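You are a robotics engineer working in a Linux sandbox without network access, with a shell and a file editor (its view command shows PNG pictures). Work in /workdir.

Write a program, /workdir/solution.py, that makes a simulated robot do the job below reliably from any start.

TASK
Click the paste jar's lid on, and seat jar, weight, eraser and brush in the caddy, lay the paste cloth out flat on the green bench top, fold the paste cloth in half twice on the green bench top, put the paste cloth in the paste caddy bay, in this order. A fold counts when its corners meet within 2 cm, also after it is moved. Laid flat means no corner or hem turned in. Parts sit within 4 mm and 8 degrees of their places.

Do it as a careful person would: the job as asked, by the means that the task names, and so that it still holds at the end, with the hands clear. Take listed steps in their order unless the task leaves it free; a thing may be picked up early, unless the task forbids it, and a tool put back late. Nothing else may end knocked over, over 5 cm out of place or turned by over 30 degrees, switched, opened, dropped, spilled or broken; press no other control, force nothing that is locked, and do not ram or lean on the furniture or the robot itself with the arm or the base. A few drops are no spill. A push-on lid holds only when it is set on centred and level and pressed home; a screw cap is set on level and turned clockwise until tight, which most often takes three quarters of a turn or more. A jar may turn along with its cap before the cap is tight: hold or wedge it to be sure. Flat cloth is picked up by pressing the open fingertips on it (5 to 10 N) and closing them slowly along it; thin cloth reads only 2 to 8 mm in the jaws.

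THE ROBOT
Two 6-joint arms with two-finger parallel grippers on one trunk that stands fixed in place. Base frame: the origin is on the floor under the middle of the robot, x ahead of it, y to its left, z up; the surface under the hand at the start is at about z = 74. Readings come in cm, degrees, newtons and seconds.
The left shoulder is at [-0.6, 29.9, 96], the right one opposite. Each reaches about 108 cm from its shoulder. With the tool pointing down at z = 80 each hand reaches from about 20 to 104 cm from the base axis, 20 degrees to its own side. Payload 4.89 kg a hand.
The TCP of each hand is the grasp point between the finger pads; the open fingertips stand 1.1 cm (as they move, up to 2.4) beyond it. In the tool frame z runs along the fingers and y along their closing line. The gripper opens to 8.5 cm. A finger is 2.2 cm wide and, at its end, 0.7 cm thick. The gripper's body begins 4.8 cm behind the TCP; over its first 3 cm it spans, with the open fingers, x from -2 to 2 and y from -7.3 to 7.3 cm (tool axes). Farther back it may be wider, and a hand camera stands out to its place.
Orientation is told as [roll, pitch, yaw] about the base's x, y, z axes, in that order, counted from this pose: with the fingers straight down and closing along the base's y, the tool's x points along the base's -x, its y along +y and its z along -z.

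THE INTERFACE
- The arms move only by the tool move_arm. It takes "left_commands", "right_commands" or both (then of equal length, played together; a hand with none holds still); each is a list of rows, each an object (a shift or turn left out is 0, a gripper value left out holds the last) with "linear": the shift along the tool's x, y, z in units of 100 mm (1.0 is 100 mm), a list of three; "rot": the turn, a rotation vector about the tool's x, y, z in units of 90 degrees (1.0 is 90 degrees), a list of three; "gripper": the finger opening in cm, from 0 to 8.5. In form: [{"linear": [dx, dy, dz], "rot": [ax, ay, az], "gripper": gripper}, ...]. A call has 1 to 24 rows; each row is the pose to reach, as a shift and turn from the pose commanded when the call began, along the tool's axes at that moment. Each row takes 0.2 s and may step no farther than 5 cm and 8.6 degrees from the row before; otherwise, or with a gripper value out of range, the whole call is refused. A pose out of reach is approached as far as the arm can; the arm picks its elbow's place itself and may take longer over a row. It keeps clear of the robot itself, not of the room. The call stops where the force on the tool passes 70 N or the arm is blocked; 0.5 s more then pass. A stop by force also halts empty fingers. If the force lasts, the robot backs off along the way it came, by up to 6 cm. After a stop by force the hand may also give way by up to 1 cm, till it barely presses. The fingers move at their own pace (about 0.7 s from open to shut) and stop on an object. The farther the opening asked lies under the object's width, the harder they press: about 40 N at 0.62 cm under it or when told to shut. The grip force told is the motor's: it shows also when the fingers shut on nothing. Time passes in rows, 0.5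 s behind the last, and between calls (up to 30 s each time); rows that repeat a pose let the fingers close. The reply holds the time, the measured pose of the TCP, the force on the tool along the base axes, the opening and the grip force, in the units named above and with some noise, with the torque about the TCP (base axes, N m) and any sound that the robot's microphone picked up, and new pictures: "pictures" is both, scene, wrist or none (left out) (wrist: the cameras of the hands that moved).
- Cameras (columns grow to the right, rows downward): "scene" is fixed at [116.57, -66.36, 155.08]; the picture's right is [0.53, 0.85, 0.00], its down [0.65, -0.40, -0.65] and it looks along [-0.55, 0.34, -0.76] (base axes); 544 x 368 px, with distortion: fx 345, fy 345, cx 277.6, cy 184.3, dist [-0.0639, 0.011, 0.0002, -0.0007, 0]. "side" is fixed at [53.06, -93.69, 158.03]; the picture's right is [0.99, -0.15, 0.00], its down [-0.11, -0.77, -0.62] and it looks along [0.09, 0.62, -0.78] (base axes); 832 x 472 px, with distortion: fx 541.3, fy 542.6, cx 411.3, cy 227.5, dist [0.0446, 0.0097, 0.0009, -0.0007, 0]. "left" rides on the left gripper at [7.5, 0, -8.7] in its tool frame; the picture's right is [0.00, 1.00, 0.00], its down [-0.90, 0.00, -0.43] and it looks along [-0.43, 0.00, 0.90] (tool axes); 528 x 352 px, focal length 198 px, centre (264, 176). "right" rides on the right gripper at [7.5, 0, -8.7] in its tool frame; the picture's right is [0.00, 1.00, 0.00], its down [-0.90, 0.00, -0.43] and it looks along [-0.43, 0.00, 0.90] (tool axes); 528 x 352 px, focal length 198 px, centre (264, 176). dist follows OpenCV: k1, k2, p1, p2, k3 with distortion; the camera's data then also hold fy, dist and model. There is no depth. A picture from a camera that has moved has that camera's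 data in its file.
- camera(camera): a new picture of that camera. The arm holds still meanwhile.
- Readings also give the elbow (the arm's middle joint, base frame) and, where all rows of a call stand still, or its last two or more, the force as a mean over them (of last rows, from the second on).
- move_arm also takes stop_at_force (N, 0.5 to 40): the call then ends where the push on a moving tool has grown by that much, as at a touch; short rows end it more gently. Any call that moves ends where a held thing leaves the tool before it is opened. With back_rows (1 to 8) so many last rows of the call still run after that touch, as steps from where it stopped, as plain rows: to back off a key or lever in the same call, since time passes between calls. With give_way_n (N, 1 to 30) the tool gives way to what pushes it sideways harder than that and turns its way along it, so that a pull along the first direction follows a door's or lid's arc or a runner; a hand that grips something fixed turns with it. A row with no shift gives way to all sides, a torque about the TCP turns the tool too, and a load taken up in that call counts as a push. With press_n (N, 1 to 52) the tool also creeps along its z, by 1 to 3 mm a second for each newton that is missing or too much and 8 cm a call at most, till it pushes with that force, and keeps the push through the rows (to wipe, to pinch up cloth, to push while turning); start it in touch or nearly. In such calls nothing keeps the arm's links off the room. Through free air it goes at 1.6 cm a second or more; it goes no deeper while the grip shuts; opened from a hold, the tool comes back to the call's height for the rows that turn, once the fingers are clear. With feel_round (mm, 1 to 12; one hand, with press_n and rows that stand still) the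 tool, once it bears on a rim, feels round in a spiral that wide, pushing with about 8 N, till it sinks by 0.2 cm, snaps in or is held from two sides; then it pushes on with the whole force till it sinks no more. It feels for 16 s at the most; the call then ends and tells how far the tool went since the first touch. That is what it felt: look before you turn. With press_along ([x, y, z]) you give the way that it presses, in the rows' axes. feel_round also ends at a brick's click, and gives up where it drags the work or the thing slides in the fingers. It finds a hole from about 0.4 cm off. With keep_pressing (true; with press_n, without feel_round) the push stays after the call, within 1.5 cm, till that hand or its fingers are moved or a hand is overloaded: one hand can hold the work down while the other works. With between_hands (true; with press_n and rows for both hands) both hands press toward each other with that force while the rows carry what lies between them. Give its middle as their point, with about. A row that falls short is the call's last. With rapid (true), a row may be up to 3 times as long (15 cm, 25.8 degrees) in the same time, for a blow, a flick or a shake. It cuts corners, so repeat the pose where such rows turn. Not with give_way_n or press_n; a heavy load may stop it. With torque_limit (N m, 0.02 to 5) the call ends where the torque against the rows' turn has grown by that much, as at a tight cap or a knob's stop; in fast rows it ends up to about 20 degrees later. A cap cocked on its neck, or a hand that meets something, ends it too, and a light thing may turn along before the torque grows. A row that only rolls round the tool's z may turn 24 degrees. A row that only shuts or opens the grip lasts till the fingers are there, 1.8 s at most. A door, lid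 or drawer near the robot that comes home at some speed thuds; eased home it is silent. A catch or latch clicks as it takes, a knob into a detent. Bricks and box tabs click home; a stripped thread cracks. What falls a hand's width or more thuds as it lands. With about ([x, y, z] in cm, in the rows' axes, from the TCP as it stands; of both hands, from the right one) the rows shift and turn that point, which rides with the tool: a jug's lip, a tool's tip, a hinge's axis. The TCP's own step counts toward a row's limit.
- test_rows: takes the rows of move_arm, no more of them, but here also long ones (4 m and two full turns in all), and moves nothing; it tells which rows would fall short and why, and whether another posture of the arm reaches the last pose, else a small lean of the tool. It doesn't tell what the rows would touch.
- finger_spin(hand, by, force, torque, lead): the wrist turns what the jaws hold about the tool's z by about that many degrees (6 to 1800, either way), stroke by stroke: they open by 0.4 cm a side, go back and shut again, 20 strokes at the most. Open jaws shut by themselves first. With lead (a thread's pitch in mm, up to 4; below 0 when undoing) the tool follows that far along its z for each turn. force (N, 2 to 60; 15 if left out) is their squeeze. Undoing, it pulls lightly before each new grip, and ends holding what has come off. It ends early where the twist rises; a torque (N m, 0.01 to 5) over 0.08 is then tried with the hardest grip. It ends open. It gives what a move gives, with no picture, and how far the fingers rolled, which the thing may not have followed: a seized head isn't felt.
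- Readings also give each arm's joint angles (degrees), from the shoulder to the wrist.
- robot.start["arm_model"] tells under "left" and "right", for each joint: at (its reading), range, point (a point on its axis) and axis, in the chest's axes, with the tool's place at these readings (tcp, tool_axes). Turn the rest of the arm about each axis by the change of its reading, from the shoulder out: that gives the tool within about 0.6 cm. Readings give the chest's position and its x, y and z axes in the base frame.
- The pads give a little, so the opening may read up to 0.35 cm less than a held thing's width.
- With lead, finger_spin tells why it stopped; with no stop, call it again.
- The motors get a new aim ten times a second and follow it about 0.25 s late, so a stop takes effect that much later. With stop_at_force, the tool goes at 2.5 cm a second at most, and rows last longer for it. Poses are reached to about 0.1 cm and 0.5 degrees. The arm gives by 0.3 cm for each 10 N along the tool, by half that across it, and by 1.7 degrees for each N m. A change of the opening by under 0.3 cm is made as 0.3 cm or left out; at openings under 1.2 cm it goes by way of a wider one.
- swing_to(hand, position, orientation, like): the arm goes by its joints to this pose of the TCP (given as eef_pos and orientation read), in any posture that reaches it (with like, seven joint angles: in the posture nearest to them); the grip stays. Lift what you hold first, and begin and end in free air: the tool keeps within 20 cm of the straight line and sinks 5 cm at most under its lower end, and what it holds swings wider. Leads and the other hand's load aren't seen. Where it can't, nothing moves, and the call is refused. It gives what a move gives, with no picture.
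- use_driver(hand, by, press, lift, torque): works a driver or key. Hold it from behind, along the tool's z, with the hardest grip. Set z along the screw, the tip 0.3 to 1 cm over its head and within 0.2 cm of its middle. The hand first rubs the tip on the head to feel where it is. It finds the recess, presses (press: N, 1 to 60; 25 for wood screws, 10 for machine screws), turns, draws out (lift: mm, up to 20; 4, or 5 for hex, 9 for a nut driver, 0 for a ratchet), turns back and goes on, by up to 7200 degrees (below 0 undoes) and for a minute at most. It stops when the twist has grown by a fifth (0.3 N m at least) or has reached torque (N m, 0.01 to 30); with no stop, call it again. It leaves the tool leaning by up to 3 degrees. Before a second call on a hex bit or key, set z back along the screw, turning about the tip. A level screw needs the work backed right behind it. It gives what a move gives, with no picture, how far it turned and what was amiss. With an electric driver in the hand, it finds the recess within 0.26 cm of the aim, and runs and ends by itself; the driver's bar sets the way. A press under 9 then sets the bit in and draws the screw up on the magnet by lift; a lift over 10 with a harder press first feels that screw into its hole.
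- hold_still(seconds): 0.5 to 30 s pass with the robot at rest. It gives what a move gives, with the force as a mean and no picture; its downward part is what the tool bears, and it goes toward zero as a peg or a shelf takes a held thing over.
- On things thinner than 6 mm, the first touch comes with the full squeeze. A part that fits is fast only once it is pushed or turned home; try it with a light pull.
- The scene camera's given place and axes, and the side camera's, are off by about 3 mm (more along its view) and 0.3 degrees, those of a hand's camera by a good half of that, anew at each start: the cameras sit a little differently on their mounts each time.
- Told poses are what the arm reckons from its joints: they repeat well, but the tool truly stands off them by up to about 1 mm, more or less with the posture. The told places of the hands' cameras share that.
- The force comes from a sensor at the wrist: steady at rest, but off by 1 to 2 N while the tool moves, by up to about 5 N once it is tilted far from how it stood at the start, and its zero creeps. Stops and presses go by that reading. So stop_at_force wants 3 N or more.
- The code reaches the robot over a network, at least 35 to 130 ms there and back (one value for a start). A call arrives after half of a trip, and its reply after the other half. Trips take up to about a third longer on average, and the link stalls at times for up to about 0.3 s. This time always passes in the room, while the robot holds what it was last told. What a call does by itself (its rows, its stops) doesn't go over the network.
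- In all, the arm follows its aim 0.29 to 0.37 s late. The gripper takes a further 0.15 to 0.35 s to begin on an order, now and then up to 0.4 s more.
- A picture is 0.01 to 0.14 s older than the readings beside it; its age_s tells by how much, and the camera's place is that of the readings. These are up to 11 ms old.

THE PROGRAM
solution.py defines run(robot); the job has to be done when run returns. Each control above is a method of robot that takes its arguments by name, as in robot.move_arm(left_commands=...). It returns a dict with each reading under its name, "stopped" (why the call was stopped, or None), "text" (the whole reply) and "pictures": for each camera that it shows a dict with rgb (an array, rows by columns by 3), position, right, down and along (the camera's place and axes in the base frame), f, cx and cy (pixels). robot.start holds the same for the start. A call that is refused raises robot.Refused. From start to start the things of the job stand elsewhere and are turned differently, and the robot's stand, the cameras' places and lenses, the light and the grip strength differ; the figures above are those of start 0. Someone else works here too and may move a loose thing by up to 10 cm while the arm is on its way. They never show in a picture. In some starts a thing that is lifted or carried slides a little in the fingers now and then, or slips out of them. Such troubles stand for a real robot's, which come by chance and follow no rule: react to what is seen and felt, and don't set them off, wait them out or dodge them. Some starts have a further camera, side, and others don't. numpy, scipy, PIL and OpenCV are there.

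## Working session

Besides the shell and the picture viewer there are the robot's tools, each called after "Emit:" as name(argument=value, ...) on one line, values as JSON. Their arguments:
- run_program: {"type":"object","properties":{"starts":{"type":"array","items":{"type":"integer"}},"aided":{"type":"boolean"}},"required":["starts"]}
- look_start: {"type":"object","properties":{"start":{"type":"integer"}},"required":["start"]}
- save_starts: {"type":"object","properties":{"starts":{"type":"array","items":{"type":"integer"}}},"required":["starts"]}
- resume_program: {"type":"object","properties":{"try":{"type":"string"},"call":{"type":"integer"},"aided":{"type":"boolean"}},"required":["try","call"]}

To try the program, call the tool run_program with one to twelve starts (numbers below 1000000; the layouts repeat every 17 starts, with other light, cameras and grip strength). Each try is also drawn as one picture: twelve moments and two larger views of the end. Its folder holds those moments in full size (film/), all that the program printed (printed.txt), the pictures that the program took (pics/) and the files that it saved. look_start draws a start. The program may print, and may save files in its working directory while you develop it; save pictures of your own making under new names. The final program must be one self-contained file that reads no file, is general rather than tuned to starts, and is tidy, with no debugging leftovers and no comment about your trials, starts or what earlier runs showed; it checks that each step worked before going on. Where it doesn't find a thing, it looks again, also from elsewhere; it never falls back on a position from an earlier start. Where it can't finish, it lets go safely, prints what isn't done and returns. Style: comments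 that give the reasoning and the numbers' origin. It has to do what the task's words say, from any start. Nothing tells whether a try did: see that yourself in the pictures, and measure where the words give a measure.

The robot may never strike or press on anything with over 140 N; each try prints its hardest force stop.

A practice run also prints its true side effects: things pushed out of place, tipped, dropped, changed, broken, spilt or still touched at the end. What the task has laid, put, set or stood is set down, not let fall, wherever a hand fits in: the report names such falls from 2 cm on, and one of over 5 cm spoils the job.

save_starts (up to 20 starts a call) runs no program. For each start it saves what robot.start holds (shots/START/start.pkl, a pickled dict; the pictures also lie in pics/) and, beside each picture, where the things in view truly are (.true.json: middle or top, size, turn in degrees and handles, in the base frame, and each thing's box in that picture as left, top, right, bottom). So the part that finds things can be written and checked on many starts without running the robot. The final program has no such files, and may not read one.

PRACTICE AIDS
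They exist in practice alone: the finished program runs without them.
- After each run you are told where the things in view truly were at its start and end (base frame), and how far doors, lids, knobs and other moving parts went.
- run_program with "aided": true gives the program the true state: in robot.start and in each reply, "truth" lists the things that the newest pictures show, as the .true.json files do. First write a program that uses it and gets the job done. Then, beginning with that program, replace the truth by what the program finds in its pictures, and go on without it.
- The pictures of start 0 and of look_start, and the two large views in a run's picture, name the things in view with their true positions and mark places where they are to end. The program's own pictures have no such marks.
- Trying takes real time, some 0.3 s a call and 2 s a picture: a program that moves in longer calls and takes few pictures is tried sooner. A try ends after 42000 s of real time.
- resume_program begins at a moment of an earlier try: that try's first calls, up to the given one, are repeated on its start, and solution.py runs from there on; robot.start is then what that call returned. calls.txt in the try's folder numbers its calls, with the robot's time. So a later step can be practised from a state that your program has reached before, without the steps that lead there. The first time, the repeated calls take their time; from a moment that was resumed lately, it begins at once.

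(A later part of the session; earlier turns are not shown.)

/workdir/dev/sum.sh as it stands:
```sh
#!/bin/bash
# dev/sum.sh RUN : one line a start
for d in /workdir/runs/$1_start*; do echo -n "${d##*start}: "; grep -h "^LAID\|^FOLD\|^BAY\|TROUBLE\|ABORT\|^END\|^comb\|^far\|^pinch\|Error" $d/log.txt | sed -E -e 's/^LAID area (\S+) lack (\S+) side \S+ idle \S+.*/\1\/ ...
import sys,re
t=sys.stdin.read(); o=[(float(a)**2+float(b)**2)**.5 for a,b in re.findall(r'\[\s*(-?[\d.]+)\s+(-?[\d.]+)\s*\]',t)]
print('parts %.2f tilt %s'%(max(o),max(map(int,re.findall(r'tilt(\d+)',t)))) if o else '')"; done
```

Emit:
run_program(starts=[444,445,446,447,448,449,450,451,452,453,454,455], aided=true)

```text
start 444: the program ran to its end; ended at 599 s after 448 calls; force stops 0; side effects: none; picture: runs/034_start444/film.png
truly, at the start (base frame, cm): paste jar middle [70.4, 33.2, 76.4], turned 74.0 degrees; brass weight middle [73.6, 20.4, 76.1], turned -116.0 degrees; eraser middle [73.8, 8.6, 75.4], turned -140.0 degrees; paste brush middle [61.3, 33.9, 74.6], turned 166.0 degrees; jar lid middle [64.5, 14.3, 74.6], turned -54.0 degrees; paste cloth middle [93.3, 5.0, 76.0], its own corners [[87.9, 10.7, 74.5], [85.6, -3.8, 74.5], [96.3, -4.8, 76.4], [101.0, 9.2, 75.8]], 42% lying open; green bench top top [98.0, -9.0, 74.0], turned -90.0 degrees; paste caddy bay top [90.0, 40.1, 74.8], turned -90.0 degrees; second right window handle middle [63.6, 67.8, 117.7], turned to 0.0 degrees (shut 0.0, open 90.0); letter k block middle [89.7, -12.2, 76.0], turned -90.0 degrees; letter m block middle [89.7, -17.0, 76.0], turned -90.0 degrees
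truly, at the end (base frame, cm): paste jar middle [96.8, 26.2, 77.2], turned 63.0 degrees; brass weight middle [82.8, 26.2, 76.9], turned -128.0 degrees; eraser middle [89.8, 26.2, 76.3], turned -90.0 degrees; paste brush middle [90.1, 21.0, 76.8], turned -91.0 degrees; jar lid middle [96.8, 26.2, 79.5], turned -60.0 degrees; paste cloth middle [89.6, 40.0, 75.2], its own corners [[83.9, 46.2, 75.0], [83.4, 46.1, 74.9], [84.1, 46.0, 75.6], [83.6, 46.1, 75.2]], 27% lying open; green bench top top [98.0, -9.0, 74.0], turned -90.0 degrees; paste caddy bay top [90.0, 40.1, 74.8], turned -90.0 degrees; second right window handle middle [63.6, 67.8, 117.7], turned to 0.0 degrees (shut 0.0, open 90.0)
truly, parts that move: second right window handle turns from 0 (shut) to 90 (open) degrees: 0 at the start, 0 to 0 on the way, 0 at the end

start 445: the program ran to its end; ended at 607 s after 368 calls; force stops 0; side effects: none; picture: runs/034_start445/film.png
truly, at the start (base frame, cm): paste jar middle [69.4, 43.6, 76.4], turned 100.0 degrees; brass weight middle [69.9, -3.1, 76.1], turned 171.0 degrees; eraser middle [72.0, 3.1, 75.4], turned 69.0 degrees; paste brush middle [65.0, 25.6, 74.6], turned 170.0 degrees; jar lid middle [71.8, 15.3, 74.6], turned 179.0 degrees; paste cloth middle [93.0, 5.3, 76.0], its own corners [[87.6, 11.1, 74.5], [85.9, -3.8, 74.5], [92.6, -2.6, 76.9], [100.4, 8.8, 74.4]], 38% lying open; green bench top top [98.0, -9.0, 74.0], turned -90.0 degrees; paste caddy bay top [90.0, 40.1, 74.8], turned -90.0 degrees; second right window handle middle [63.6, 67.8, 117.7], turned to 0.0 degrees (shut 0.0, open 90.0); letter k block middle [89.7, -12.2, 76.0], turned -90.0 degrees; letter m block middle [89.7, -17.0, 76.0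], turned -90.0 degrees; type spacer middle [89.7, -21.8, 75.8], turned -90.0 degrees; letter o block middle [94.5, -12.2, 76.0], turned -90.0 degrees; letter r block middle [94.5, -17.0, 76.0], turned -90.0 degrees; letter e block middle [94.5, -21.8, 76.0], turned -90.0 degrees
truly, at the end (base frame, cm): paste jar middle [96.8, 26.1, 77.2], turned 75.0 degrees; brass weight middle [82.8, 26.1, 76.9], turned -126.0 degrees; eraser middle [89.7, 26.1, 76.2], turned 90.0 degrees; paste brush middle [90.1, 21.0, 76.8], turned -90.0 degrees; jar lid middle [96.8, 26.1, 79.5], turned 171.0 degrees; paste cloth middle [90.1, 39.6, 75.7], its own corners [[85.1, 46.2, 75.4], [85.1, 46.2, 75.2], [84.9, 46.0, 75.0], [84.8, 45.9, 75.6]], 24% lying open; green bench top top [98.0, -9.0, 74.0], turned -90.0 degrees; paste caddy bay top [90.0, 40.1, 74.8], turned -90.0 degrees; second right window handle middle [63.6, 67.8, 117.7], turned to 0.0 degrees (shut 0.0, open 90.0)
truly, parts that move: second right window handle turns from 0 (shut) to 90 (open) degrees: 0 at the start, 0 to 0 on the way, 0 at the end

start 446: the program ran to its end; ended at 1202 s after 748 calls; force stops 0; side effects: rinse tray was pushed out of place; picture: runs/034_start446/film.png
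truly, at the start (base frame, cm): paste jar middle [83.3, -10.4, 76.4], turned -155.0 degrees; brass weight middle [56.5, -38.2, 76.1], turned 136.0 degrees; eraser middle [66.4, -36.8, 75.4], turned 37.0 degrees; paste brush middle [72.5, -20.8, 74.6], turned -45.0 degrees; jar lid middle [72.3, -29.7, 74.6], turned 164.0 degrees; paste cloth middle [73.1, -58.6, 75.9], its own corners [[73.3, -50.8, 74.5], [61.4, -59.7, 74.5], [67.0, -64.0, 76.9], [80.1, -61.7, 74.1]], 38% lying open; paste caddy bay top [95.5, -31.7, 74.8], turned -135.0 degrees; letter k block middle [58.3, -68.5, 76.0], turned -135.0 degrees; letter m block middle [54.9, -71.9, 76.0], turned -135.0 degrees; type spacer middle [51.5, -75.3, 75.8], turned -135.0 degrees; letter r block middle [58.3, -75.3, 76.0], turned -135.0 degrees; drip tray middle [70.2, -55.1, 74.9], turned -131.0 degrees; second right window handle middle [96.4, 6.6, 117.7], turned to 0.0 degrees (shut 0.0, open 90.0); letter e block middle [54.9, -78.7, 76.0], turned -135.0 degrees; type board middle [58.3, -75.3, 74.6], turned -135.0 degrees
truly, at the end (base frame, cm): paste jar middle [90.5, -46.4, 77.2], turned -173.0 degrees; brass weight middle [80.7, -36.5, 76.9], turned 156.0 degrees; eraser middle [85.4, -41.4, 76.2], turned 45.0 degrees; paste brush middle [82.0, -45.2, 76.8], turned -135.0 degrees; jar lid middle [90.5, -46.4, 79.5], turned -178.0 degrees; paste cloth middle [61.9, -28.5, 74.6], its own corners [[60.1, -20.0, 74.2], [59.9, -20.6, 73.3], [60.0, -20.1, 74.7], [60.6, -20.4, 74.4]], 27% lying open; paste caddy bay top [95.5, -31.8, 74.8], turned -135.0 degrees; paste caddy middle [91.9, -35.4, 75.7], turned -135.0 degrees
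truly, parts that move: second right window handle turns from 0 (shut) to 90 (open) degrees: 0 at the start, 0 to 0 on the way, 0 at the end

start 447: the program ran to its end; ended at 500 s after 316 calls; force stops 0; side effects: none; picture: runs/034_start447/film.png
truly, at the start (base frame, cm): paste jar middle [82.8, -20.5, 76.4], turned -27.0 degrees; brass weight middle [46.5, -51.9, 76.1], turned -118.0 degrees; eraser middle [73.4, -31.2, 75.4], turned 64.0 degrees; paste brush middle [53.0, -44.8, 74.6], turned -109.0 degrees; jar lid middle [64.7, -33.3, 74.6], turned 21.0 degrees; paste cloth middle [65.6, -65.4, 76.1], its own corners [[66.6, -57.0, 74.5], [54.5, -67.4, 74.5], [59.8, -71.1, 76.5], [73.8, -68.3, 75.8]], 35% lying open; green bench top top [59.4, -79.2, 74.0], turned -135.0 degrees; paste caddy bay top [88.5, -38.8, 74.8], turned -135.0 degrees; letter k block middle [51.3, -75.6, 76.0], turned -135.0 degrees; drip tray middle [64.8, -63.5, 74.9], turned -139.0 degrees; letter m block middle [47.9, -79.0, 76.0], turned -135.0 degrees; letter o block middle [54.7, -79.0, 76.0], turned -135.0 degrees; type spacer middle [44.5, -82.4, 75.8], turned -135.0 degrees; letter r block middle [51.3, -82.4, 76.0], turned -135.0 degrees; type board middle [51.3, -82.4, 74.6], turned -135.0 degrees; letter e block middle [47.9, -85.8, 76.0], turned -135.0 degrees
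truly, at the end (base frame, cm): paste jar middle [83.6, -53.5, 77.2], turned -36.0 degrees; brass weight middle [73.5, -43.5, 76.9], turned -89.0 degrees; eraser middle [78.3, -48.5, 76.2], turned 45.0 degrees; paste brush middle [75.1, -52.5, 76.8], turned -135.0 degrees; jar lid middle [83.6, -53.5, 79.5], turned 28.0 degrees; paste cloth middle [88.3, -39.1, 75.5], its own corners [[89.0, -31.1, 74.9], [88.7, -30.8, 75.3], [88.5, -30.5, 75.1], [89.2, -30.8, 75.1]], 26% lying open; green bench top top [59.4, -79.2, 74.0], turned -135.0 degrees; paste caddy bay top [88.5, -38.8, 74.8], turned -135.0 degrees; type spacer middle [44.5, -82.4, 75.8], turned -135.0 degrees; letter m block middle [47.9, -79.0, 76.0], turned -135.0 degrees; letter e block middle [47.9, -85.8, 76.0], turned -135.0 degrees; letter k block middle [51.3, -75.6, 76.0], turned -135.0 degrees; type chase middle [34.7, -94.7, 75.5], turned -135.0 degrees; letter r block middle [51.3, -82.4, 76.0], turned -135.0 degrees; type board middle [51.3, -82.4, 74.6], turned -135.0 degrees; letter o block middle [54.7, -79.0, 76.0], turned -135.0 degrees
truly, parts that move: second right window handle turns from 0 (shut) to 90 (open) degrees: 0 at the start, 0 to 0 on the way, 0 at the end

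start 448: the program ran to its end; ended at 570 s after 356 calls; force stops 0; side effects: none; picture: runs/034_start448/film.png
truly, at the start (base frame, cm): paste jar middle [85.8, -12.2, 76.4], turned 177.0 degrees; brass weight middle [74.4, -18.5, 76.1], turned 173.0 degrees; eraser middle [61.8, -41.0, 75.4], turned 98.0 degrees; paste brush middle [54.9, -33.0, 74.6], turned -37.0 degrees; jar lid middle [68.5, -36.3, 74.6], turned -97.0 degrees; paste cloth middle [69.3, -56.2, 75.6], its own corners [[66.2, -52.3, 74.5], [55.8, -53.2, 74.1], [73.3, -69.3, 74.5], [82.7, -55.5, 74.6]], 49% lying open; green bench top top [66.5, -72.1, 74.0], turned -135.0 degrees; paste caddy bay top [95.5, -31.7, 74.8], turned -135.0 degrees; letter m block middle [54.9, -71.9, 76.0], turned -135.0 degrees; letter k block middle [58.3, -68.5, 76.0], turned -135.0 degrees; type spacer middle [51.5, -75.3, 75.8], turned -135.0 degrees; letter r block middle [58.3, -75.3, 76.0], turned -135.0 degrees; letter o block middle [61.7, -71.9, 76.0], turned -135.0 degrees; letter e block middle [54.9, -78.7, 76.0], turned -135.0 degrees; type board middle [58.3, -75.3, 74.6], turned -135.0 degrees
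truly, at the end (base frame, cm): paste jar middle [90.5, -46.4, 77.2], turned 158.0 degrees; brass weight middle [80.6, -36.5, 76.9], turned 162.0 degrees; eraser middle [85.5, -41.4, 76.2], turned 45.0 degrees; paste brush middle [82.0, -45.2, 76.8], turned -136.0 degrees; jar lid middle [90.5, -46.4, 79.5], turned -97.0 degrees; paste cloth middle [94.9, -32.1, 75.4], its own corners [[96.2, -23.8, 75.2], [95.6, -23.5, 74.9], [95.7, -23.7, 75.5], [96.4, -24.1, 75.4]], 26% lying open; green bench top top [66.5, -72.1, 74.0], turned -135.0 degrees; paste caddy bay top [95.5, -31.8, 74.8], turned -135.0 degrees; type spacer middle [51.5, -75.3, 75.8], turned -135.0 degrees; letter m block middle [54.9, -71.9, 76.0], turned -135.0 degrees; letter e block middle [54.9, -78.7, 76.0], turned -135.0 degrees; letter k block middle [58.3, -68.5, 76.0], turned -135.0 degrees; type chase middle [41.8, -87.6, 75.5], turned -135.0 degrees; letter r block middle [58.3, -75.3, 76.0], turned -135.0 degrees; type board middle [58.3, -75.3, 74.6], turned -135.0 degrees; letter o block middle [61.7, -71.9, 76.0], turned -135.0 degrees
truly, parts that move: second right window handle turns from 0 (shut) to 90 (open) degrees: 0 at the start, 0 to 0 on the way, 0 at the end

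start 449: the program ran to its end; ended at 576 s after 382 calls; force stops 0; side effects: none; picture: runs/034_start449/film.png
truly, at the start (base frame, cm): paste jar middle [85.5, -9.5, 76.4], turned -24.0 degrees; brass weight middle [73.1, -29.3, 76.1], turned -139.0 degrees; eraser middle [59.8, -43.3, 75.4], turned -147.0 degrees; paste brush middle [64.1, -25.0, 74.6], turned -32.0 degrees; jar lid middle [68.6, -38.6, 74.6], turned -93.0 degrees; paste cloth middle [73.7, -52.9, 75.7], its own corners [[69.2, -49.0, 75.4], [63.6, -46.4, 77.8], [74.8, -67.5, 74.5], [84.7, -55.4, 74.5]], 47% lying open; green bench top top [70.0, -68.6, 74.0], turned -135.0 degrees; paste caddy bay top [99.1, -28.2, 74.8], turned -135.0 degrees; letter k block middle [61.9, -65.0, 76.0], turned -135.0 degrees; letter m block middle [58.5, -68.4, 76.0], turned -135.0 degrees; type spacer middle [55.1, -71.8, 75.8], turned -135.0 degrees; letter o block middle [65.3, -68.4, 76.0], turned -135.0 degrees; letter r block middle [61.9, -71.8, 76.0], turned -135.0 degrees; type board middle [61.9, -71.8, 74.6], turned -135.0 degrees; letter e block middle [58.5, -75.2, 76.0], turned -135.0 degrees; drip tray middle [75.8, -54.8, 74.9], turned -139.0 degrees
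truly, at the end (base frame, cm): paste jar middle [94.0, -42.8, 77.2], turned -39.0 degrees; brass weight middle [84.1, -32.9, 76.9], turned -122.0 degrees; eraser middle [89.1, -37.9, 76.2], turned -135.0 degrees; paste brush middle [85.6, -41.5, 76.8], turned -134.0 degrees; jar lid middle [94.0, -42.8, 79.5], turned -38.0 degrees; paste cloth middle [98.7, -28.4, 75.2], its own corners [[98.7, -20.2, 75.4], [98.6, -19.9, 75.2], [99.2, -19.9, 75.1], [98.7, -19.6, 75.0]], 27% lying open; green bench top top [70.0, -68.6, 74.0], turned -135.0 degrees; paste caddy bay top [99.1, -28.2, 74.8], turned -135.0 degrees; type spacer middle [55.1, -71.8, 75.8], turned -135.0 degrees; letter m block middle [58.5, -68.4, 76.0], turned -135.0 degrees; type chase middle [45.3, -84.1, 75.5], turned -135.0 degrees; letter e block middle [58.5, -75.2, 76.0], turned -135.0 degrees; letter k block middle [61.9, -65.0, 76.0], turned -135.0 degrees; letter r block middle [61.9, -71.8, 76.0], turned -135.0 degrees; type board middle [61.9, -71.8, 74.6], turned -135.0 degrees; letter o block middle [65.3, -68.4, 76.0], turned -135.0 degrees
truly, parts that move: second right window handle turns from 0 (shut) to 90 (open) degrees: 0 at the start, 0 to 0 on the way, 0 at the end

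start 450: the program ran to its end; ended at 558 s after 363 calls; force stops 0; side effects: none; picture: runs/034_start450/film.png
truly, at the start (base frame, cm): paste jar middle [87.0, -18.0, 76.4], turned -37.0 degrees; brass weight middle [75.4, -17.1, 76.1], turned 174.0 degrees; eraser middle [59.2, -37.0, 75.4], turned -107.0 degrees; paste brush middle [63.8, -23.7, 74.6], turned 113.0 degrees; jar lid middle [71.7, -29.1, 74.6], turned 7.0 degrees; paste cloth middle [73.4, -58.8, 75.9], its own corners [[73.5, -50.9, 74.5], [61.7, -60.0, 74.5], [67.9, -64.5, 76.8], [80.7, -62.1, 74.5]], 39% lying open; green bench top top [66.5, -72.1, 74.0], turned -135.0 degrees; paste caddy bay top [95.5, -31.7, 74.8], turned -135.0 degrees; letter m block middle [54.9, -71.9, 76.0], turned -135.0 degrees; type spacer middle [51.5, -75.3, 75.8], turned -135.0 degrees; letter k block middle [58.3, -68.5, 76.0], turned -135.0 degrees; letter r block middle [58.3, -75.3, 76.0], turned -135.0 degrees; letter e block middle [54.9, -78.7, 76.0], turned -135.0 degrees; letter o block middle [61.7, -71.9, 76.0], turned -135.0 degrees; type board middle [58.3, -75.3, 74.6], turned -135.0 degrees; letter t block middle [58.3, -82.1, 76.0], turned -135.0 degrees
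truly, at the end (base frame, cm): paste jar middle [90.6, -46.4, 77.2], turned -25.0 degrees; brass weight middle [80.5, -36.4, 76.9], turned 166.0 degrees; eraser middle [85.4, -41.3, 76.2], turned -135.0 degrees; paste brush middle [81.8, -45.0, 76.8], turned -135.0 degrees; jar lid middle [90.6, -46.4, 79.5], turned 41.0 degrees; paste cloth middle [95.1, -31.7, 75.5], its own corners [[95.8, -23.5, 74.9], [95.8, -23.3, 75.3], [95.3, -23.2, 75.1], [95.8, -23.2, 75.1]], 26% lying open; green bench top top [66.5, -72.1, 74.0], turned -135.0 degrees; paste caddy bay top [95.5, -31.7, 74.8], turned -135.0 degrees; type spacer middle [51.5, -75.3, 75.8], turned -135.0 degrees; letter m block middle [54.9, -71.9, 76.0], turned -135.0 degrees; letter e block middle [54.9, -78.7, 76.0], turned -135.0 degrees; type chase middle [41.8, -87.6, 75.5], turned -135.0 degrees; letter k block middle [58.3, -68.5, 76.0], turned -135.0 degrees; letter r block middle [58.3, -75.3, 76.0], turned -135.0 degrees; type board middle [58.3, -75.3, 74.6], turned -135.0 degrees; letter o block middle [61.7, -71.9, 76.0], turned -135.0 degrees
truly, parts that move: second right window handle turns from 0 (shut) to 90 (open) degrees: 0 at the start, 0 to 0 on the way, 0 at the end

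start 451: the program ran to its end; ended at 542 s after 353 calls; force stops 0; side effects: none; picture: runs/034_start451/film.png
truly, at the start (base frame, cm): paste jar middle [76.3, -28.4, 76.4], turned -100.0 degrees; brass weight middle [72.1, -13.9, 76.1], turned -80.0 degrees; eraser middle [61.6, -41.5, 75.4], turned -149.0 degrees; paste brush middle [68.0, -26.6, 74.6], turned -38.0 degrees; jar lid middle [50.8, -42.9, 74.6], turned -5.0 degrees; paste cloth middle [69.2, -62.0, 76.1], its own corners [[69.8, -54.3, 74.5], [58.3, -63.8, 74.5], [63.3, -65.2, 78.3], [76.5, -64.0, 74.1]], 35% lying open; green bench top top [62.9, -75.7, 74.0], turned -135.0 degrees; paste caddy bay top [92.0, -35.3, 74.8], turned -135.0 degrees; drip tray middle [66.2, -58.6, 74.9], turned -139.0 degrees; letter k block middle [54.8, -72.1, 76.0], turned -135.0 degrees; letter m block middle [51.4, -75.4, 76.0], turned -135.0 degrees; letter o block middle [58.2, -75.4, 76.0], turned -135.0 degrees; letter r block middle [54.8, -78.8, 76.0], turned -135.0 degrees; type spacer middle [48.0, -78.8, 75.8], turned -135.0 degrees; type board middle [54.8, -78.8, 74.6], turned -135.0 degrees; letter e block middle [51.4, -82.2, 76.0], turned -135.0 degrees
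truly, at the end (base frame, cm): paste jar middle [86.8, -50.0, 77.2], turned -90.0 degrees; brass weight middle [77.1, -40.2, 76.9], turned -94.0 degrees; eraser middle [81.9, -45.0, 76.2], turned -135.0 degrees; paste brush middle [78.5, -48.8, 76.8], turned -135.0 degrees; jar lid middle [86.8, -50.0, 79.5], turned 30.0 degrees; paste cloth middle [91.4, -35.3, 75.6], its own corners [[91.9, -26.9, 74.9], [92.4, -27.1, 75.0], [92.7, -27.0, 75.2], [92.3, -27.4, 75.4]], 25% lying open; green bench top top [62.9, -75.7, 74.0], turned -135.0 degrees; paste caddy bay top [92.0, -35.3, 74.8], turned -135.0 degrees; type spacer middle [48.0, -78.8, 75.8], turned -135.0 degrees; letter m block middle [51.4, -75.4, 76.0], turned -135.0 degrees; letter k block middle [54.8, -72.1, 76.0], turned -135.0 degrees; letter e block middle [51.4, -82.2, 76.0], turned -135.0 degrees; type chase middle [38.3, -91.1, 75.5], turned -135.0 degrees; letter r block middle [54.8, -78.8, 76.0], turned -135.0 degrees; type board middle [54.8, -78.8, 74.6], turned -135.0 degrees; letter o block middle [58.2, -75.4, 76.0], turned -135.0 degrees
truly, parts that move: second right window handle turns from 0 (shut) to 90 (open) degrees: 0 at the start, 0 to 0 on the way, 0 at the end

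start 452: the program ran to its end; ended at 664 s after 394 calls; force stops 0; side effects: none; picture: runs/034_start452/film.png
truly, at the start (base frame, cm): paste jar middle [66.9, 55.5, 76.4], turned 16.0 degrees; brass weight middle [72.8, 30.0, 76.1], turned -96.0 degrees; eraser middle [63.0, 14.9, 75.4], turned -52.0 degrees; paste brush middle [62.8, 39.8, 74.6], turned -15.0 degrees; jar lid middle [70.3, 42.3, 74.6], turned -100.0 degrees; paste cloth middle [92.5, 15.0, 76.0], its own corners [[86.8, 21.4, 74.5], [85.4, 6.1, 74.5], [92.4, 7.1, 76.4], [100.4, 20.2, 74.1]], 37% lying open; green bench top top [98.0, 1.0, 74.0], turned -90.0 degrees; paste caddy bay top [90.0, 50.1, 74.8], turned -90.0 degrees; second right window handle middle [63.5, 77.9, 117.7], turned to 0.0 degrees (shut 0.0, open 90.0); letter k block middle [89.7, -2.2, 76.0], turned -90.0 degrees; letter m block middle [89.7, -7.0, 76.0], turned -90.0 degrees; type spacer middle [89.7, -11.8, 75.8], turned -90.0 degrees; drip tray middle [87.5, 14.6, 74.9], turned -86.0 degrees
truly, at the end (base frame, cm): paste jar middle [96.8, 36.2, 77.2], turned -18.0 degrees; brass weight middle [82.8, 36.2, 76.9], turned -95.0 degrees; eraser middle [89.7, 36.2, 76.2], turned -90.0 degrees; paste brush middle [90.2, 31.1, 76.8], turned -90.0 degrees; jar lid middle [96.8, 36.2, 79.5], turned -137.0 degrees; paste cloth middle [89.8, 49.6, 75.5], its own corners [[84.7, 55.9, 74.9], [84.3, 55.9, 75.3], [84.0, 55.8, 75.1], [84.5, 56.3, 75.1]], 26% lying open; green bench top top [98.0, 1.0, 74.0], turned -90.0 degrees; paste caddy bay top [90.0, 50.1, 74.8], turned -90.0 degrees
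truly, parts that move: second right window handle turns from 0 (shut) to 90 (open) degrees: 0 at the start, 0 to 0 on the way, 0 at the end

start 453: the program ran to its end; ended at 884 s after 575 calls; force stops 0; side effects: none; picture: runs/034_start453/film.png
truly, at the start (base frame, cm): paste jar middle [78.1, 46.5, 76.4], turned 8.0 degrees; brass weight middle [77.4, 13.6, 76.1], turned -84.0 degrees; eraser middle [78.0, 54.3, 75.4], turned 62.0 degrees; paste brush middle [72.6, 29.0, 74.6], turned 178.0 degrees; jar lid middle [79.2, 28.6, 74.6], turned -168.0 degrees; paste cloth middle [97.9, 9.7, 75.9], its own corners [[92.8, 16.7, 74.5], [91.2, 1.0, 74.5], [97.6, 1.7, 77.3], [104.6, 14.0, 74.1]], 37% lying open; green bench top top [103.0, -4.0, 74.0], turned -90.0 degrees; paste caddy bay top [95.0, 45.1, 74.8], turned -90.0 degrees; second right window handle middle [68.6, 72.8, 117.7], turned to 0.0 degrees (shut 0.0, open 90.0)
truly, at the end (base frame, cm): paste jar middle [101.7, 31.2, 77.2], turned -43.0 degrees; brass weight middle [87.9, 31.2, 76.9], turned -100.0 degrees; eraser middle [94.8, 31.2, 76.2], turned 90.0 degrees; paste brush middle [95.0, 26.0, 76.8], turned -90.0 degrees; jar lid middle [101.7, 31.2, 79.5], turned 145.0 degrees; paste cloth middle [94.4, 44.9, 75.6], its own corners [[88.7, 51.4, 74.9], [89.1, 51.5, 75.1], [88.5, 50.6, 75.2], [89.1, 50.6, 75.5]], 25% lying open; green bench top top [103.0, -4.0, 74.0], turned -90.0 degrees; paste caddy bay top [95.0, 45.1, 74.8], turned -90.0 degrees
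truly, parts that move: second right window handle turns from 0 (shut) to 90 (open) degrees: 0 at the start, 0 to 0 on the way, 0 at the end

start 454: the program ran to its end; ended at 528 s after 384 calls; force stops 0; side effects: none; picture: runs/034_start454/film.png
truly, at the start (base frame, cm): paste jar middle [51.1, -40.9, 76.4], turned -26.0 degrees; brass weight middle [60.2, -32.2, 76.1], turned 35.0 degrees; eraser middle [62.9, -41.2, 75.4], turned 179.0 degrees; paste brush middle [78.3, -19.6, 74.6], turned -8.0 degrees; jar lid middle [72.9, -31.5, 74.6], turned 154.0 degrees; paste cloth middle [65.8, -65.5, 75.9], its own corners [[66.1, -57.5, 74.5], [54.5, -67.2, 74.5], [59.7, -70.9, 76.0], [72.8, -68.0, 75.5]], 38% lying open; green bench top top [59.4, -79.2, 74.0], turned -135.0 degrees; paste caddy bay top [88.5, -38.8, 74.8], turned -135.0 degrees; drip tray middle [62.6, -63.9, 74.9], turned -133.0 degrees; letter k block middle [51.3, -75.6, 76.0], turned -135.0 degrees; letter o block middle [54.7, -79.0, 76.0], turned -135.0 degrees; letter m block middle [47.9, -79.0, 76.0], turned -135.0 degrees; second right window handle middle [89.4, -0.5, 117.7], turned to 0.0 degrees (shut 0.0, open 90.0); letter r block middle [51.3, -82.4, 76.0], turned -135.0 degrees; type spacer middle [44.5, -82.4, 75.8], turned -135.0 degrees; type board middle [51.3, -82.4, 74.6], turned -135.0 degrees
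truly, at the end (base frame, cm): paste jar middle [83.5, -53.4, 77.2], turned -19.0 degrees; brass weight middle [73.5, -43.5, 76.9], turned 33.0 degrees; eraser middle [78.3, -48.5, 76.2], turned -135.0 degrees; paste brush middle [75.0, -52.4, 76.8], turned -135.0 degrees; jar lid middle [83.5, -53.4, 79.5], turned 176.0 degrees; paste cloth middle [88.1, -38.9, 75.4], its own corners [[88.1, -30.7, 74.9], [88.4, -30.7, 75.4], [88.4, -30.5, 75.2], [87.9, -30.5, 75.1]], 27% lying open; green bench top top [59.4, -79.2, 74.0], turned -135.0 degrees; paste caddy bay top [88.5, -38.8, 74.8], turned -135.0 degrees; type spacer middle [44.5, -82.4, 75.8], turned -135.0 degrees; letter m block middle [47.9, -79.0, 76.0], turned -135.0 degrees; letter k block middle [51.3, -75.6, 76.0], turned -135.0 degrees; letter e block middle [47.9, -85.8, 76.0], turned -135.0 degrees; type chase middle [34.7, -94.7, 75.5], turned -135.0 degrees; letter r block middle [51.3, -82.4, 76.0], turned -135.0 degrees; type board middle [51.3, -82.4, 74.6], turned -135.0 degrees; letter o block middle [54.7, -79.0, 76.0], turned -135.0 degrees
truly, parts that move: second right window handle turns from 0 (shut) to 90 (open) degrees: 0 at the start, 0 to 0 on the way, 0 at the end

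start 455: the program ran to its end; ended at 1063 s after 695 calls; force stops 0; side effects: none; picture: runs/034_start455/film.png
truly, at the start (base frame, cm): paste jar middle [80.0, -23.2, 76.4], turned 95.0 degrees; brass weight middle [85.5, -15.2, 76.1], turned 151.0 degrees; eraser middle [62.9, -43.8, 75.4], turned 127.0 degrees; paste brush middle [63.9, -27.1, 74.6], turned -82.0 degrees; jar lid middle [53.7, -48.5, 74.6], turned 41.0 degrees; paste cloth middle [73.3, -58.7, 75.9], its own corners [[73.5, -51.1, 74.5], [61.7, -60.0, 74.5], [67.6, -64.3, 76.8], [81.4, -61.6, 74.5]], 39% lying open; green bench top top [66.5, -72.1, 74.0], turned -135.0 degrees; paste caddy bay top [95.5, -31.7, 74.8], turned -135.0 degrees; letter m block middle [54.9, -71.9, 76.0], turned -135.0 degrees; letter k block middle [58.3, -68.5, 76.0], turned -135.0 degrees; type spacer middle [51.5, -75.3, 75.8], turned -135.0 degrees; letter r block middle [58.3, -75.3, 76.0], turned -135.0 degrees; letter o block middle [61.7, -71.9, 76.0], turned -135.0 degrees; letter e block middle [54.9, -78.7, 76.0], turned -135.0 degrees; type board middle [58.3, -75.3, 74.6], turned -135.0 degrees; letter t block middle [58.3, -82.1, 76.0], turned -135.0 degrees
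truly, at the end (base frame, cm): paste jar middle [90.6, -46.4, 77.2], turned 92.0 degrees; brass weight middle [80.5, -36.5, 76.9], turned 140.0 degrees; eraser middle [85.6, -41.3, 76.2], turned -134.0 degrees; paste brush middle [82.2, -45.3, 76.8], turned -135.0 degrees; jar lid middle [90.6, -46.4, 79.5], turned 83.0 degrees; paste cloth middle [95.0, -31.4, 75.6], its own corners [[95.8, -22.6, 74.9], [95.6, -23.0, 75.1], [95.6, -23.3, 75.3], [96.0, -23.8, 75.4]], 24% lying open; green bench top top [66.5, -72.1, 74.0], turned -135.0 degrees; paste caddy bay top [95.5, -31.7, 74.8], turned -135.0 degrees; type spacer middle [51.5, -75.3, 75.8], turned -135.0 degrees; letter m block middle [54.9, -71.9, 76.0], turned -135.0 degrees; letter e block middle [54.9, -78.7, 76.0], turned -135.0 degrees; type chase middle [41.8, -87.6, 75.5], turned -135.0 degrees; letter k block middle [58.3, -68.5, 76.0], turned -135.0 degrees; letter r block middle [58.3, -75.3, 76.0], turned -135.0 degrees; type board middle [58.3, -75.3, 74.6], turned -135.0 degrees; letter o block middle [61.7, -71.9, 76.0], turned -135.0 degrees
truly, parts that move: second right window handle turns from 0 (shut) to 90 (open) degrees: 0 at the start, 0 to 0 on the way, 0 at the end
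```

```bash
cd /workdir; dev/sum.sh 034; python3 dev/t_f2.py 034
```

```text
444: !something is in the way at the lid !the eraser did not go into its place !the held thing left the tool !the held thing left the tool 0.48/7.9 P0.32 0.93/3.1 T 0.86/2.3 1.07/0.1 F1[13.2 26.2] F2=0.9 BAY=1.0 end 599.2 parts 0.10 tilt 90
445: !the eraser was missed 0.42/8.2 P0.28 0.86/4.8 T 0.85/2.3 1.07/-0.1 F1[13.2 25.8] F2=0.7 BAY=0.6 end 607.0 parts 0.10 tilt 0
446: 0.39/8.5 P0.27 0.77/5.1 C 0.91/2.9 T 0.86/2.9 1.07/1.2 C 1.07/0.5 C 1.07/-0.2 C 0.92/2.1 C 1.08/-0.2 P0.31 0.85/6.2 C 1.07/-0.1 C 1.08/-0.2 C 1.08/-0.3 1.08/-0.3 !the lower half does not lie straight 0.62/5.3 T 0.88/2.3 1.08/0.3 F1[13.1 26.4] F2=1.5     if s.last['time']>LIMIT: raise RuntimeError('dev time li RuntimeError: dev time limit     if s.last['time']>LIMIT: raise RuntimeError('dev time li RuntimeError: dev time limit     if s.last['time']>LIMIT: raise RuntimeError('dev time li RuntimeError: dev time limit end 1201.3 
447: 0.37/9.1 P0.29 0.87/3.9 T 0.86/2.3 1.06/0.3 F1[13.1 26. ] F2=1.0 BAY=0.8 end 499.6 parts 0.22 tilt 0
448: 0.41/8.5 P0.36 0.47/9.2 P0.47 0.58/10.5 C 1.07/-0.2 1.07/-0.2 F1[13.2 26.4] F2=0.8 BAY=1.1 end 569.4 parts 0.12 tilt 0
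449: !the held thing left the tool !the held thing left the tool 0.50/11.2 P0.32 0.80/3.9 T 0.86/2.4 1.06/0.0 F1[13.1 26.3] F2=0.8 BAY=0.7 end 575.8 parts 0.21 tilt 0
450: !the brush was not found 0.43/8.1 P0.27 0.99/3.8 T 0.87/2.1 1.08/0.1 F1[13.1 25.9] F2=1.1 BAY=0.6 end 557.9 parts 0.28 tilt 0
451: 0.37/8.8 P0.32 0.94/5.0 C 1.06/-0.0 1.06/0.0 F1[13.2 26.2] F2=0.7 BAY=0.9 end 541.3 parts 0.13 tilt 1
452: !the weight was missed 0.40/7.9 P0.36 0.74/3.5 C 0.69/4.2 C 0.94/2.5 T 0.86/2.2 1.08/-0.1 F1[13.1 26.1] F2=0.9 BAY=0.7 end 664.0 parts 0.22 tilt 0
453: !the held thing left the tool !the held thing left the tool 0.19/15.6 P0.16 !the held thing left the tool 0.45/8.2 P0.23 0.47/10.8 !the cloth does not slide as it should 0.49/10.8 C 0.79/5.1 C 0.81/6.3 C 1.08/-0.2 C 1.08/-0.2 C 1.09/-0.3 F1[13.1 26.4] F2=1.6 BAY=1.1 end 883.5 parts 0.12 tilt 0
454: 0.38/8.6 P0.27 0.88/3.7 T 0.88/2.5 1.08/0.4 F1[13.3 26.2] F2=0.7 BAY=0.6 end 528.2 parts 0.13 tilt 0
455: !the eraser did not go into its place 0.42/8.0 P0.23 0.47/15.3 C 0.55/10.3 C 0.57/15.6 C 1.04/0.8 C 1.07/-0.1 C 1.07/-0.1 C 1.07/-0.1 C 1.06/-0.2 P0.21 0.55/15.1 C 0.97/3.0 T 0.88/2.2 1.07/-0.1 F1[13.1 26.4] F2=0.9 BAY=1.3 end 1062.7 parts 0.22 tilt 0
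444 end[1.4 1. ] inner[-0.5 0.4] outer[-0.4 0. ] low[0.7 1.2] miss[0.2 0.1] 13.3 13.3 0.9 out [-1.7 -1.4] l 0.24
445 end[1.1 1.3] inner[-0.1 0.2] outer[-0.3 -0.3] low[0.7 1.1] miss[0.2 0.1] 13.4 13.5 0.7 out [-1.4 -1.4] l 0.24
446 end[1.2 1.5] inner[0.5 0.5] outer[-0.2 0. ] low[0.9 1.8] miss[0.5 -0. ] 13.4 13.6 1.5 out [-1.2 -1.5] l 0.27
447 end[0.8 1.2] inner[-0.9 0.4] outer[-0.7 -0.1] low[0.6 1. ] miss[-0.6 0.4] 13.5 13.6 1.0 out [-1.7 -1.8] l 0.23
448 end[1. 0.9] inner[0.2 0.8] outer[-0.7 -0. ] low[0.9 1.5] miss[-0.2 -0.2] 13.4 13.7 0.8 out [-1.4 -1.3] l 0.25
449 end[1.6 1. ] inner[-0.8 0.5] outer[-0.6 0. ] low[1.2 1.6] miss[-0.3 -0.3] 13.2 13.5 0.8 out [-1.5 -1.5] l 0.24
450 end[0.8 0.9] inner[-0.9 0.2] outer[-0.5 0.2] low[0.6 1. ] miss[-0.5 0.1] 13.5 13.7 1.1 out [-1.3 -1.5] l 0.23
451 end[1. 1.1] inner[-0.2 0.6] outer[-0.5 -0.4] low[0.5 1. ] miss[0.2 0.2] 13.2 13.5 0.7 out [-1.6 -1.6] l 0.25
452 end[0.8 0.9] inner[-0.5 0.5] outer[-0.5 0. ] low[0.8 1. ] miss[-0.5 0.1] 13.4 13.6 0.9 out [-1.6 -1.4] l 0.24
453 end[1.1 1. ] inner[-1. 0.2] outer[-0.7 -0.3] low[1.1 1.5] miss[-0.8 -0.6] 13.6 13.8 1.6 out [-1.6 -1.8] l 0.23
454 end[1.3 0.9] inner[-0.5 0.3] outer[-0.4 0.3] low[0.6 0.8] miss[0.3 0.4] 13.5 13.7 0.7 out [-1.3 -1.6] l 0.24
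455 end[1. 1.1] inner[-0.3 0.2] outer[-0.1 -0. ] low[1. 1.7] miss[-0.2 -0.5] 13.2 13.5 0.9 out [-1.3 -1.6] l 0.23
[[1.1, 1.07], [-0.42, 0.4], [-0.47, -0.05], [0.81, 1.25], [-0.15, -0.01]] 
 [[0.22, 0.19], [0.44, 0.18], [0.19, 0.19], [0.2, 0.32], [0.4, 0.3]]
```

```bash
cd /workdir; grep -v -E '^saw|^  down|^  touch|^took|^  level' runs/034_start446/log.txt | cut -c1-230 | tail -90
```

```text
  strip left -35.25994678985312 left hand would fall short: row 4 (row 4: the arm would meet the other arm; short by 0.9 cm and 2.0 degrees; another posture of the arm reaches the last pose)
  strip right -35.25994678985312 right hand would fall short: row 3, 4, 5, 6, 7, 8, 9, 10 (row 3: the arm would meet the robot's body; short by 7.5 cm and 23.0 degrees; another posture of the arm reaches the last pose)
out True [[4.9, -18.7], [-1.8, -44.0]] | [[5.0 -19.2 0.4] [4.9 -19.4 0.1] [-1.5 -43.8 -0.5] [-1.3 -43.8 0.2]] 0.53 1.1
OVER [[4.9, -18.7], [-1.8, -44.0]] | 25.6 [  1.8 -31.6] [[3.2 12.4 0.4] [3.1 12.1 0.1] [-3.3 -12.3 -0.5] [-3.0 -12.3 0.2]] 0.53
bite [('l', -14.891059517518585, [-1.0, -1.0, 2.0], 0.27)]
arcend | [[5.9 -17.4 0.5] [5.7 -17.7 0.1] [6.3 -17.5 2.5] [6.1 -18.2 2.5]] 0.27 3.1
FOLD2 [13.4 13.6] | 1.5 [  6.1 -17.6] [[-0.1 0.2 0.5] [-0.4 -0.1 0.1] [-0.0 0.1 1.5] [0.5 -0.1 0.6]] 0.27
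out False [[1.2, -17.3], [5.2, -30.4]] | [[1.5 -17.4 0.3] [1.5 -17.8 0.1] [1.8 -17.5 0.8] [2.2 -17.3 0.5]] 0.27 2.4
out True [[-1.7, -16.7], [1.7, -29.9]] | [[-1.4 -16.8 0.2] [-1.1 -17.4 -0.7] [-1.4 -17.0 0.7] [-0.8 -16.8 0.4]] 0.27 2.5
OVER [[-1.7, -16.7], [1.7, -29.9]] | 1.5 [ -1.2 -17. ] [[-0.2 0.2 0.2] [0.1 -0.4 -0.7] [-0.2 0.0 0.7] [0.4 0.2 0.4]] 0.27
Traceback (most recent call last):
  File "solution.py", line 1780, in work
    persist(cloth.fold_and_stow, cloth.put_down, 10)
    ~~~~~~~^^^^^^^^^^^^^^^^^^^^^^^^^^^^^^^^^^^^^^^^^
  File "solution.py", line 1758, in persist
    return step()
  File "solution.py", line 1652, in fold_and_stow
    self.stow(self.fold_over(self.fold_under(self.flatten())))
    ~~~~~~~~~^^^^^^^^^^^^^^^^^^^^^^^^^^^^^^^^^^^^^^^^^^^^^^^^^
  File "solution.py", line 1612, in stow
    self.take_corner(hand, ROLLS[hand], outline, side, side[:, 1].mean(), 15, 4)
    ~~~~~~~~~~~~~~~~^^^^^^^^^^^^^^^^^^^^^^^^^^^^^^^^^^^^^^^^^^^^^^^^^^^^^^^^^^^^
  File "solution.py", line 1453, in take_corner
    self.bite({hand: side[0, 1] - MARGIN if askew > 0 else side[1, 1] + MARGIN}, {hand: roll})
    ~~~~~~~~~^^^^^^^^^^^^^^^^^^^^^^^^^^^^^^^^^^^^^^^^^^^^^^^^^^^^^^^^^^^^^^^^^^^^^^^^^^^^^^^^^
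  File "solution.py", line 1400, in bite
    rig.move(paths, step=2)
    ~~~~~~~~^^^^^^^^^^^^^^^
  File "solution.py", line 255, in move
    reply = self.call("move_arm", **{hand + "_commands": own[:count] for hand, own in rows.items()}, **options)
  File "solution.py", line 1670, in call
    if s.last['time']>LIMIT: raise RuntimeError('dev time limit')
                             ^^^^^^^^^^^^^^^^^^^^^^^^^^^^^^^^^^^^
RuntimeError: dev time limit

During handling of the above exception, another exception occurred:

Traceback (most recent call last):
  File "solution.py", line 1800, in run
    work(rig, parts, to_do)
    ~~~~^^^^^^^^^^^^^^^^^^^
  File "solution.py", line 1783, in work
    persist(cloth.return_tray, cloth.put_down)
    ~~~~~~~^^^^^^^^^^^^^^^^^^^^^^^^^^^^^^^^^^^
  File "solution.py", line 1758, in persist
    return step()
  File "solution.py", line 1277, in return_tray
    self.measure_tray(self.tray)
    ~~~~~~~~~~~~~~~~~^^^^^^^^^^^
  File "solution.py", line 1248, in measure_tray
    shot = self.rig.look(self.hand, at(near, BENCH), distance, tool(yaw))
  File "solution.py", line 317, in look
    self.travel(hand, point, axes, 87, grip=grip)
    ~~~~~~~~~~~^^^^^^^^^^^^^^^^^^^^^^^^^^^^^^^^^^
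  File "solution.py", line 289, in travel
    return self.go(hand, *path, (point, axes), **options)
           ~~~~~~~^^^^^^^^^^^^^^^^^^^^^^^^^^^^^^^^^^^^^^^
  File "solution.py", line 267, in go
    return self.move({hand: path}, **options)
           ~~~~~~~~~^^^^^^^^^^^^^^^^^^^^^^^^^
  File "solution.py", line 255, in move
    reply = self.call("move_arm", **{hand + "_commands": own[:count] for hand, own in rows.items()}, **options)
  File "solution.py", line 1670, in call
    if s.last['time']>LIMIT: raise RuntimeError('dev time limit')
                             ^^^^^^^^^^^^^^^^^^^^^^^^^^^^^^^^^^^^
RuntimeError: dev time limit

During handling of the above exception, another exception occurred:

Traceback (most recent call last):
  File "solution.py", line 1803, in run
    rig.park(hand)
    ~~~~~~~~^^^^^^
  File "solution.py", line 308, in park
    self.travel(hand, point, tool(self.heading(hand, point)), 92)
    ~~~~~~~~~~~^^^^^^^^^^^^^^^^^^^^^^^^^^^^^^^^^^^^^^^^^^^^^^^^^^
  File "solution.py", line 289, in travel
    return self.go(hand, *path, (point, axes), **options)
           ~~~~~~~^^^^^^^^^^^^^^^^^^^^^^^^^^^^^^^^^^^^^^^
  File "solution.py", line 267, in go
    return self.move({hand: path}, **options)
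           ~~~~~~~~~^^^^^^^^^^^^^^^^^^^^^^^^^
  File "solution.py", line 255, in move
    reply = self.call("move_arm", **{hand + "_commands": own[:count] for hand, own in rows.items()}, **options)
  File "solution.py", line 1670, in call
    if s.last['time']>LIMIT: raise RuntimeError('dev time limit')
                             ^^^^^^^^^^^^^^^^^^^^^^^^^^^^^^^^^^^^
RuntimeError: dev time limit

END 1201.3 calls 616 real 5397
```

```bash
cd /workdir; grep -E 'eraser|FINAL|TROUBLE|STOP|stand_up|fetch|postures' runs/034_start444/log.txt | cut -c1-260; cat dev/sum.sh
```

```text
TROUBLE something is in the way at the lid
saw eraser q0.86 [0.05 0.04] 0.3
took eraser 3.84 hold 310 0 180
TROUBLE the eraser did not go into its place
saw eraser q0.78 [0.04 0.02] 0.3
took eraser 3.84 hold 310 0 180
  STOP 196.3 stopped in row 2 (left hand): the held thing left the tool; the commanded pose is now the measured o
TROUBLE stopped in row 2 (left hand): the held thing left the tool
fetch [ 31.7 -14.8] t 213.3 left [ 31.7 -14.8  78.5] -60 [-0.  0.] F [0.5, -0.1, 0.0] w 4.4
  STOP 216.7 stopped in row 14 (left hand): the held thing left the tool; the commanded pose is now the measured 
TROUBLE stopped in row 14 (left hand): the held thing left the tool
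saw eraser q0.87 [0.04 0.05] 0.7
took eraser 3.84 hold 13 0 0
SET eraser [0.07 0.07] z74.8 tilt90
FINAL ('jar', 0.79, '[-0.    0.07] z74.8 tilt0') ('weight', 0.97, '[-0.04  0.07] z74.8 tilt0') ('eraser', 0.9, '[0.07 0.07] z74.8 tilt90') ('brush', 0.75, '[0.1 0. ] z76.2 tilt0')
#!/bin/bash
# dev/sum.sh RUN : one line a start
for d in /workdir/runs/$1_start*; do echo -n "${d##*start}: "; grep -h "^LAID\|^FOLD\|^BAY\|TROUBLE\|ABORT\|^END\|^comb\|^far\|^pinch\|Error" $d/log.txt | sed -E -e 's/^LAID area (\S+) lack (\S+) side \S+ idle \S+.*/\1\/\2/' -e 's/^pinch.* w /P/' -e 's/^comb.*/C/; s/^far.*/T/' -e 's/^FOLD1 (\[[^]]*\]).*/F1\1/' -e 's/^FOLD2 \[[^]]*\] \| (\S+).*/F2=\1/' -e 's/^BAY.*\| (\S+).*/BAY=\1/' -e 's/^END (\S+).*/end \1/' -e 's/^TROUBLE stopped in row.*hand\): /!/; s/^TROUBLE /!/' | cut -c1-60 | tr '\n' ' '; grep -h "^FINAL" $d/log.txt | python3 -c "
import sys,re
t=sys.stdin.read(); o=[(float(a)**2+float(b)**2)**.5 for a,b in re.findall(r'\[\s*(-?[\d.]+)\s+(-?[\d.]+)\s*\]',t)]
print('parts %.2f tilt %s'%(max(o),max(map(int,re.findall(r'tilt(\d+)',t)))) if o else '')"; done
```

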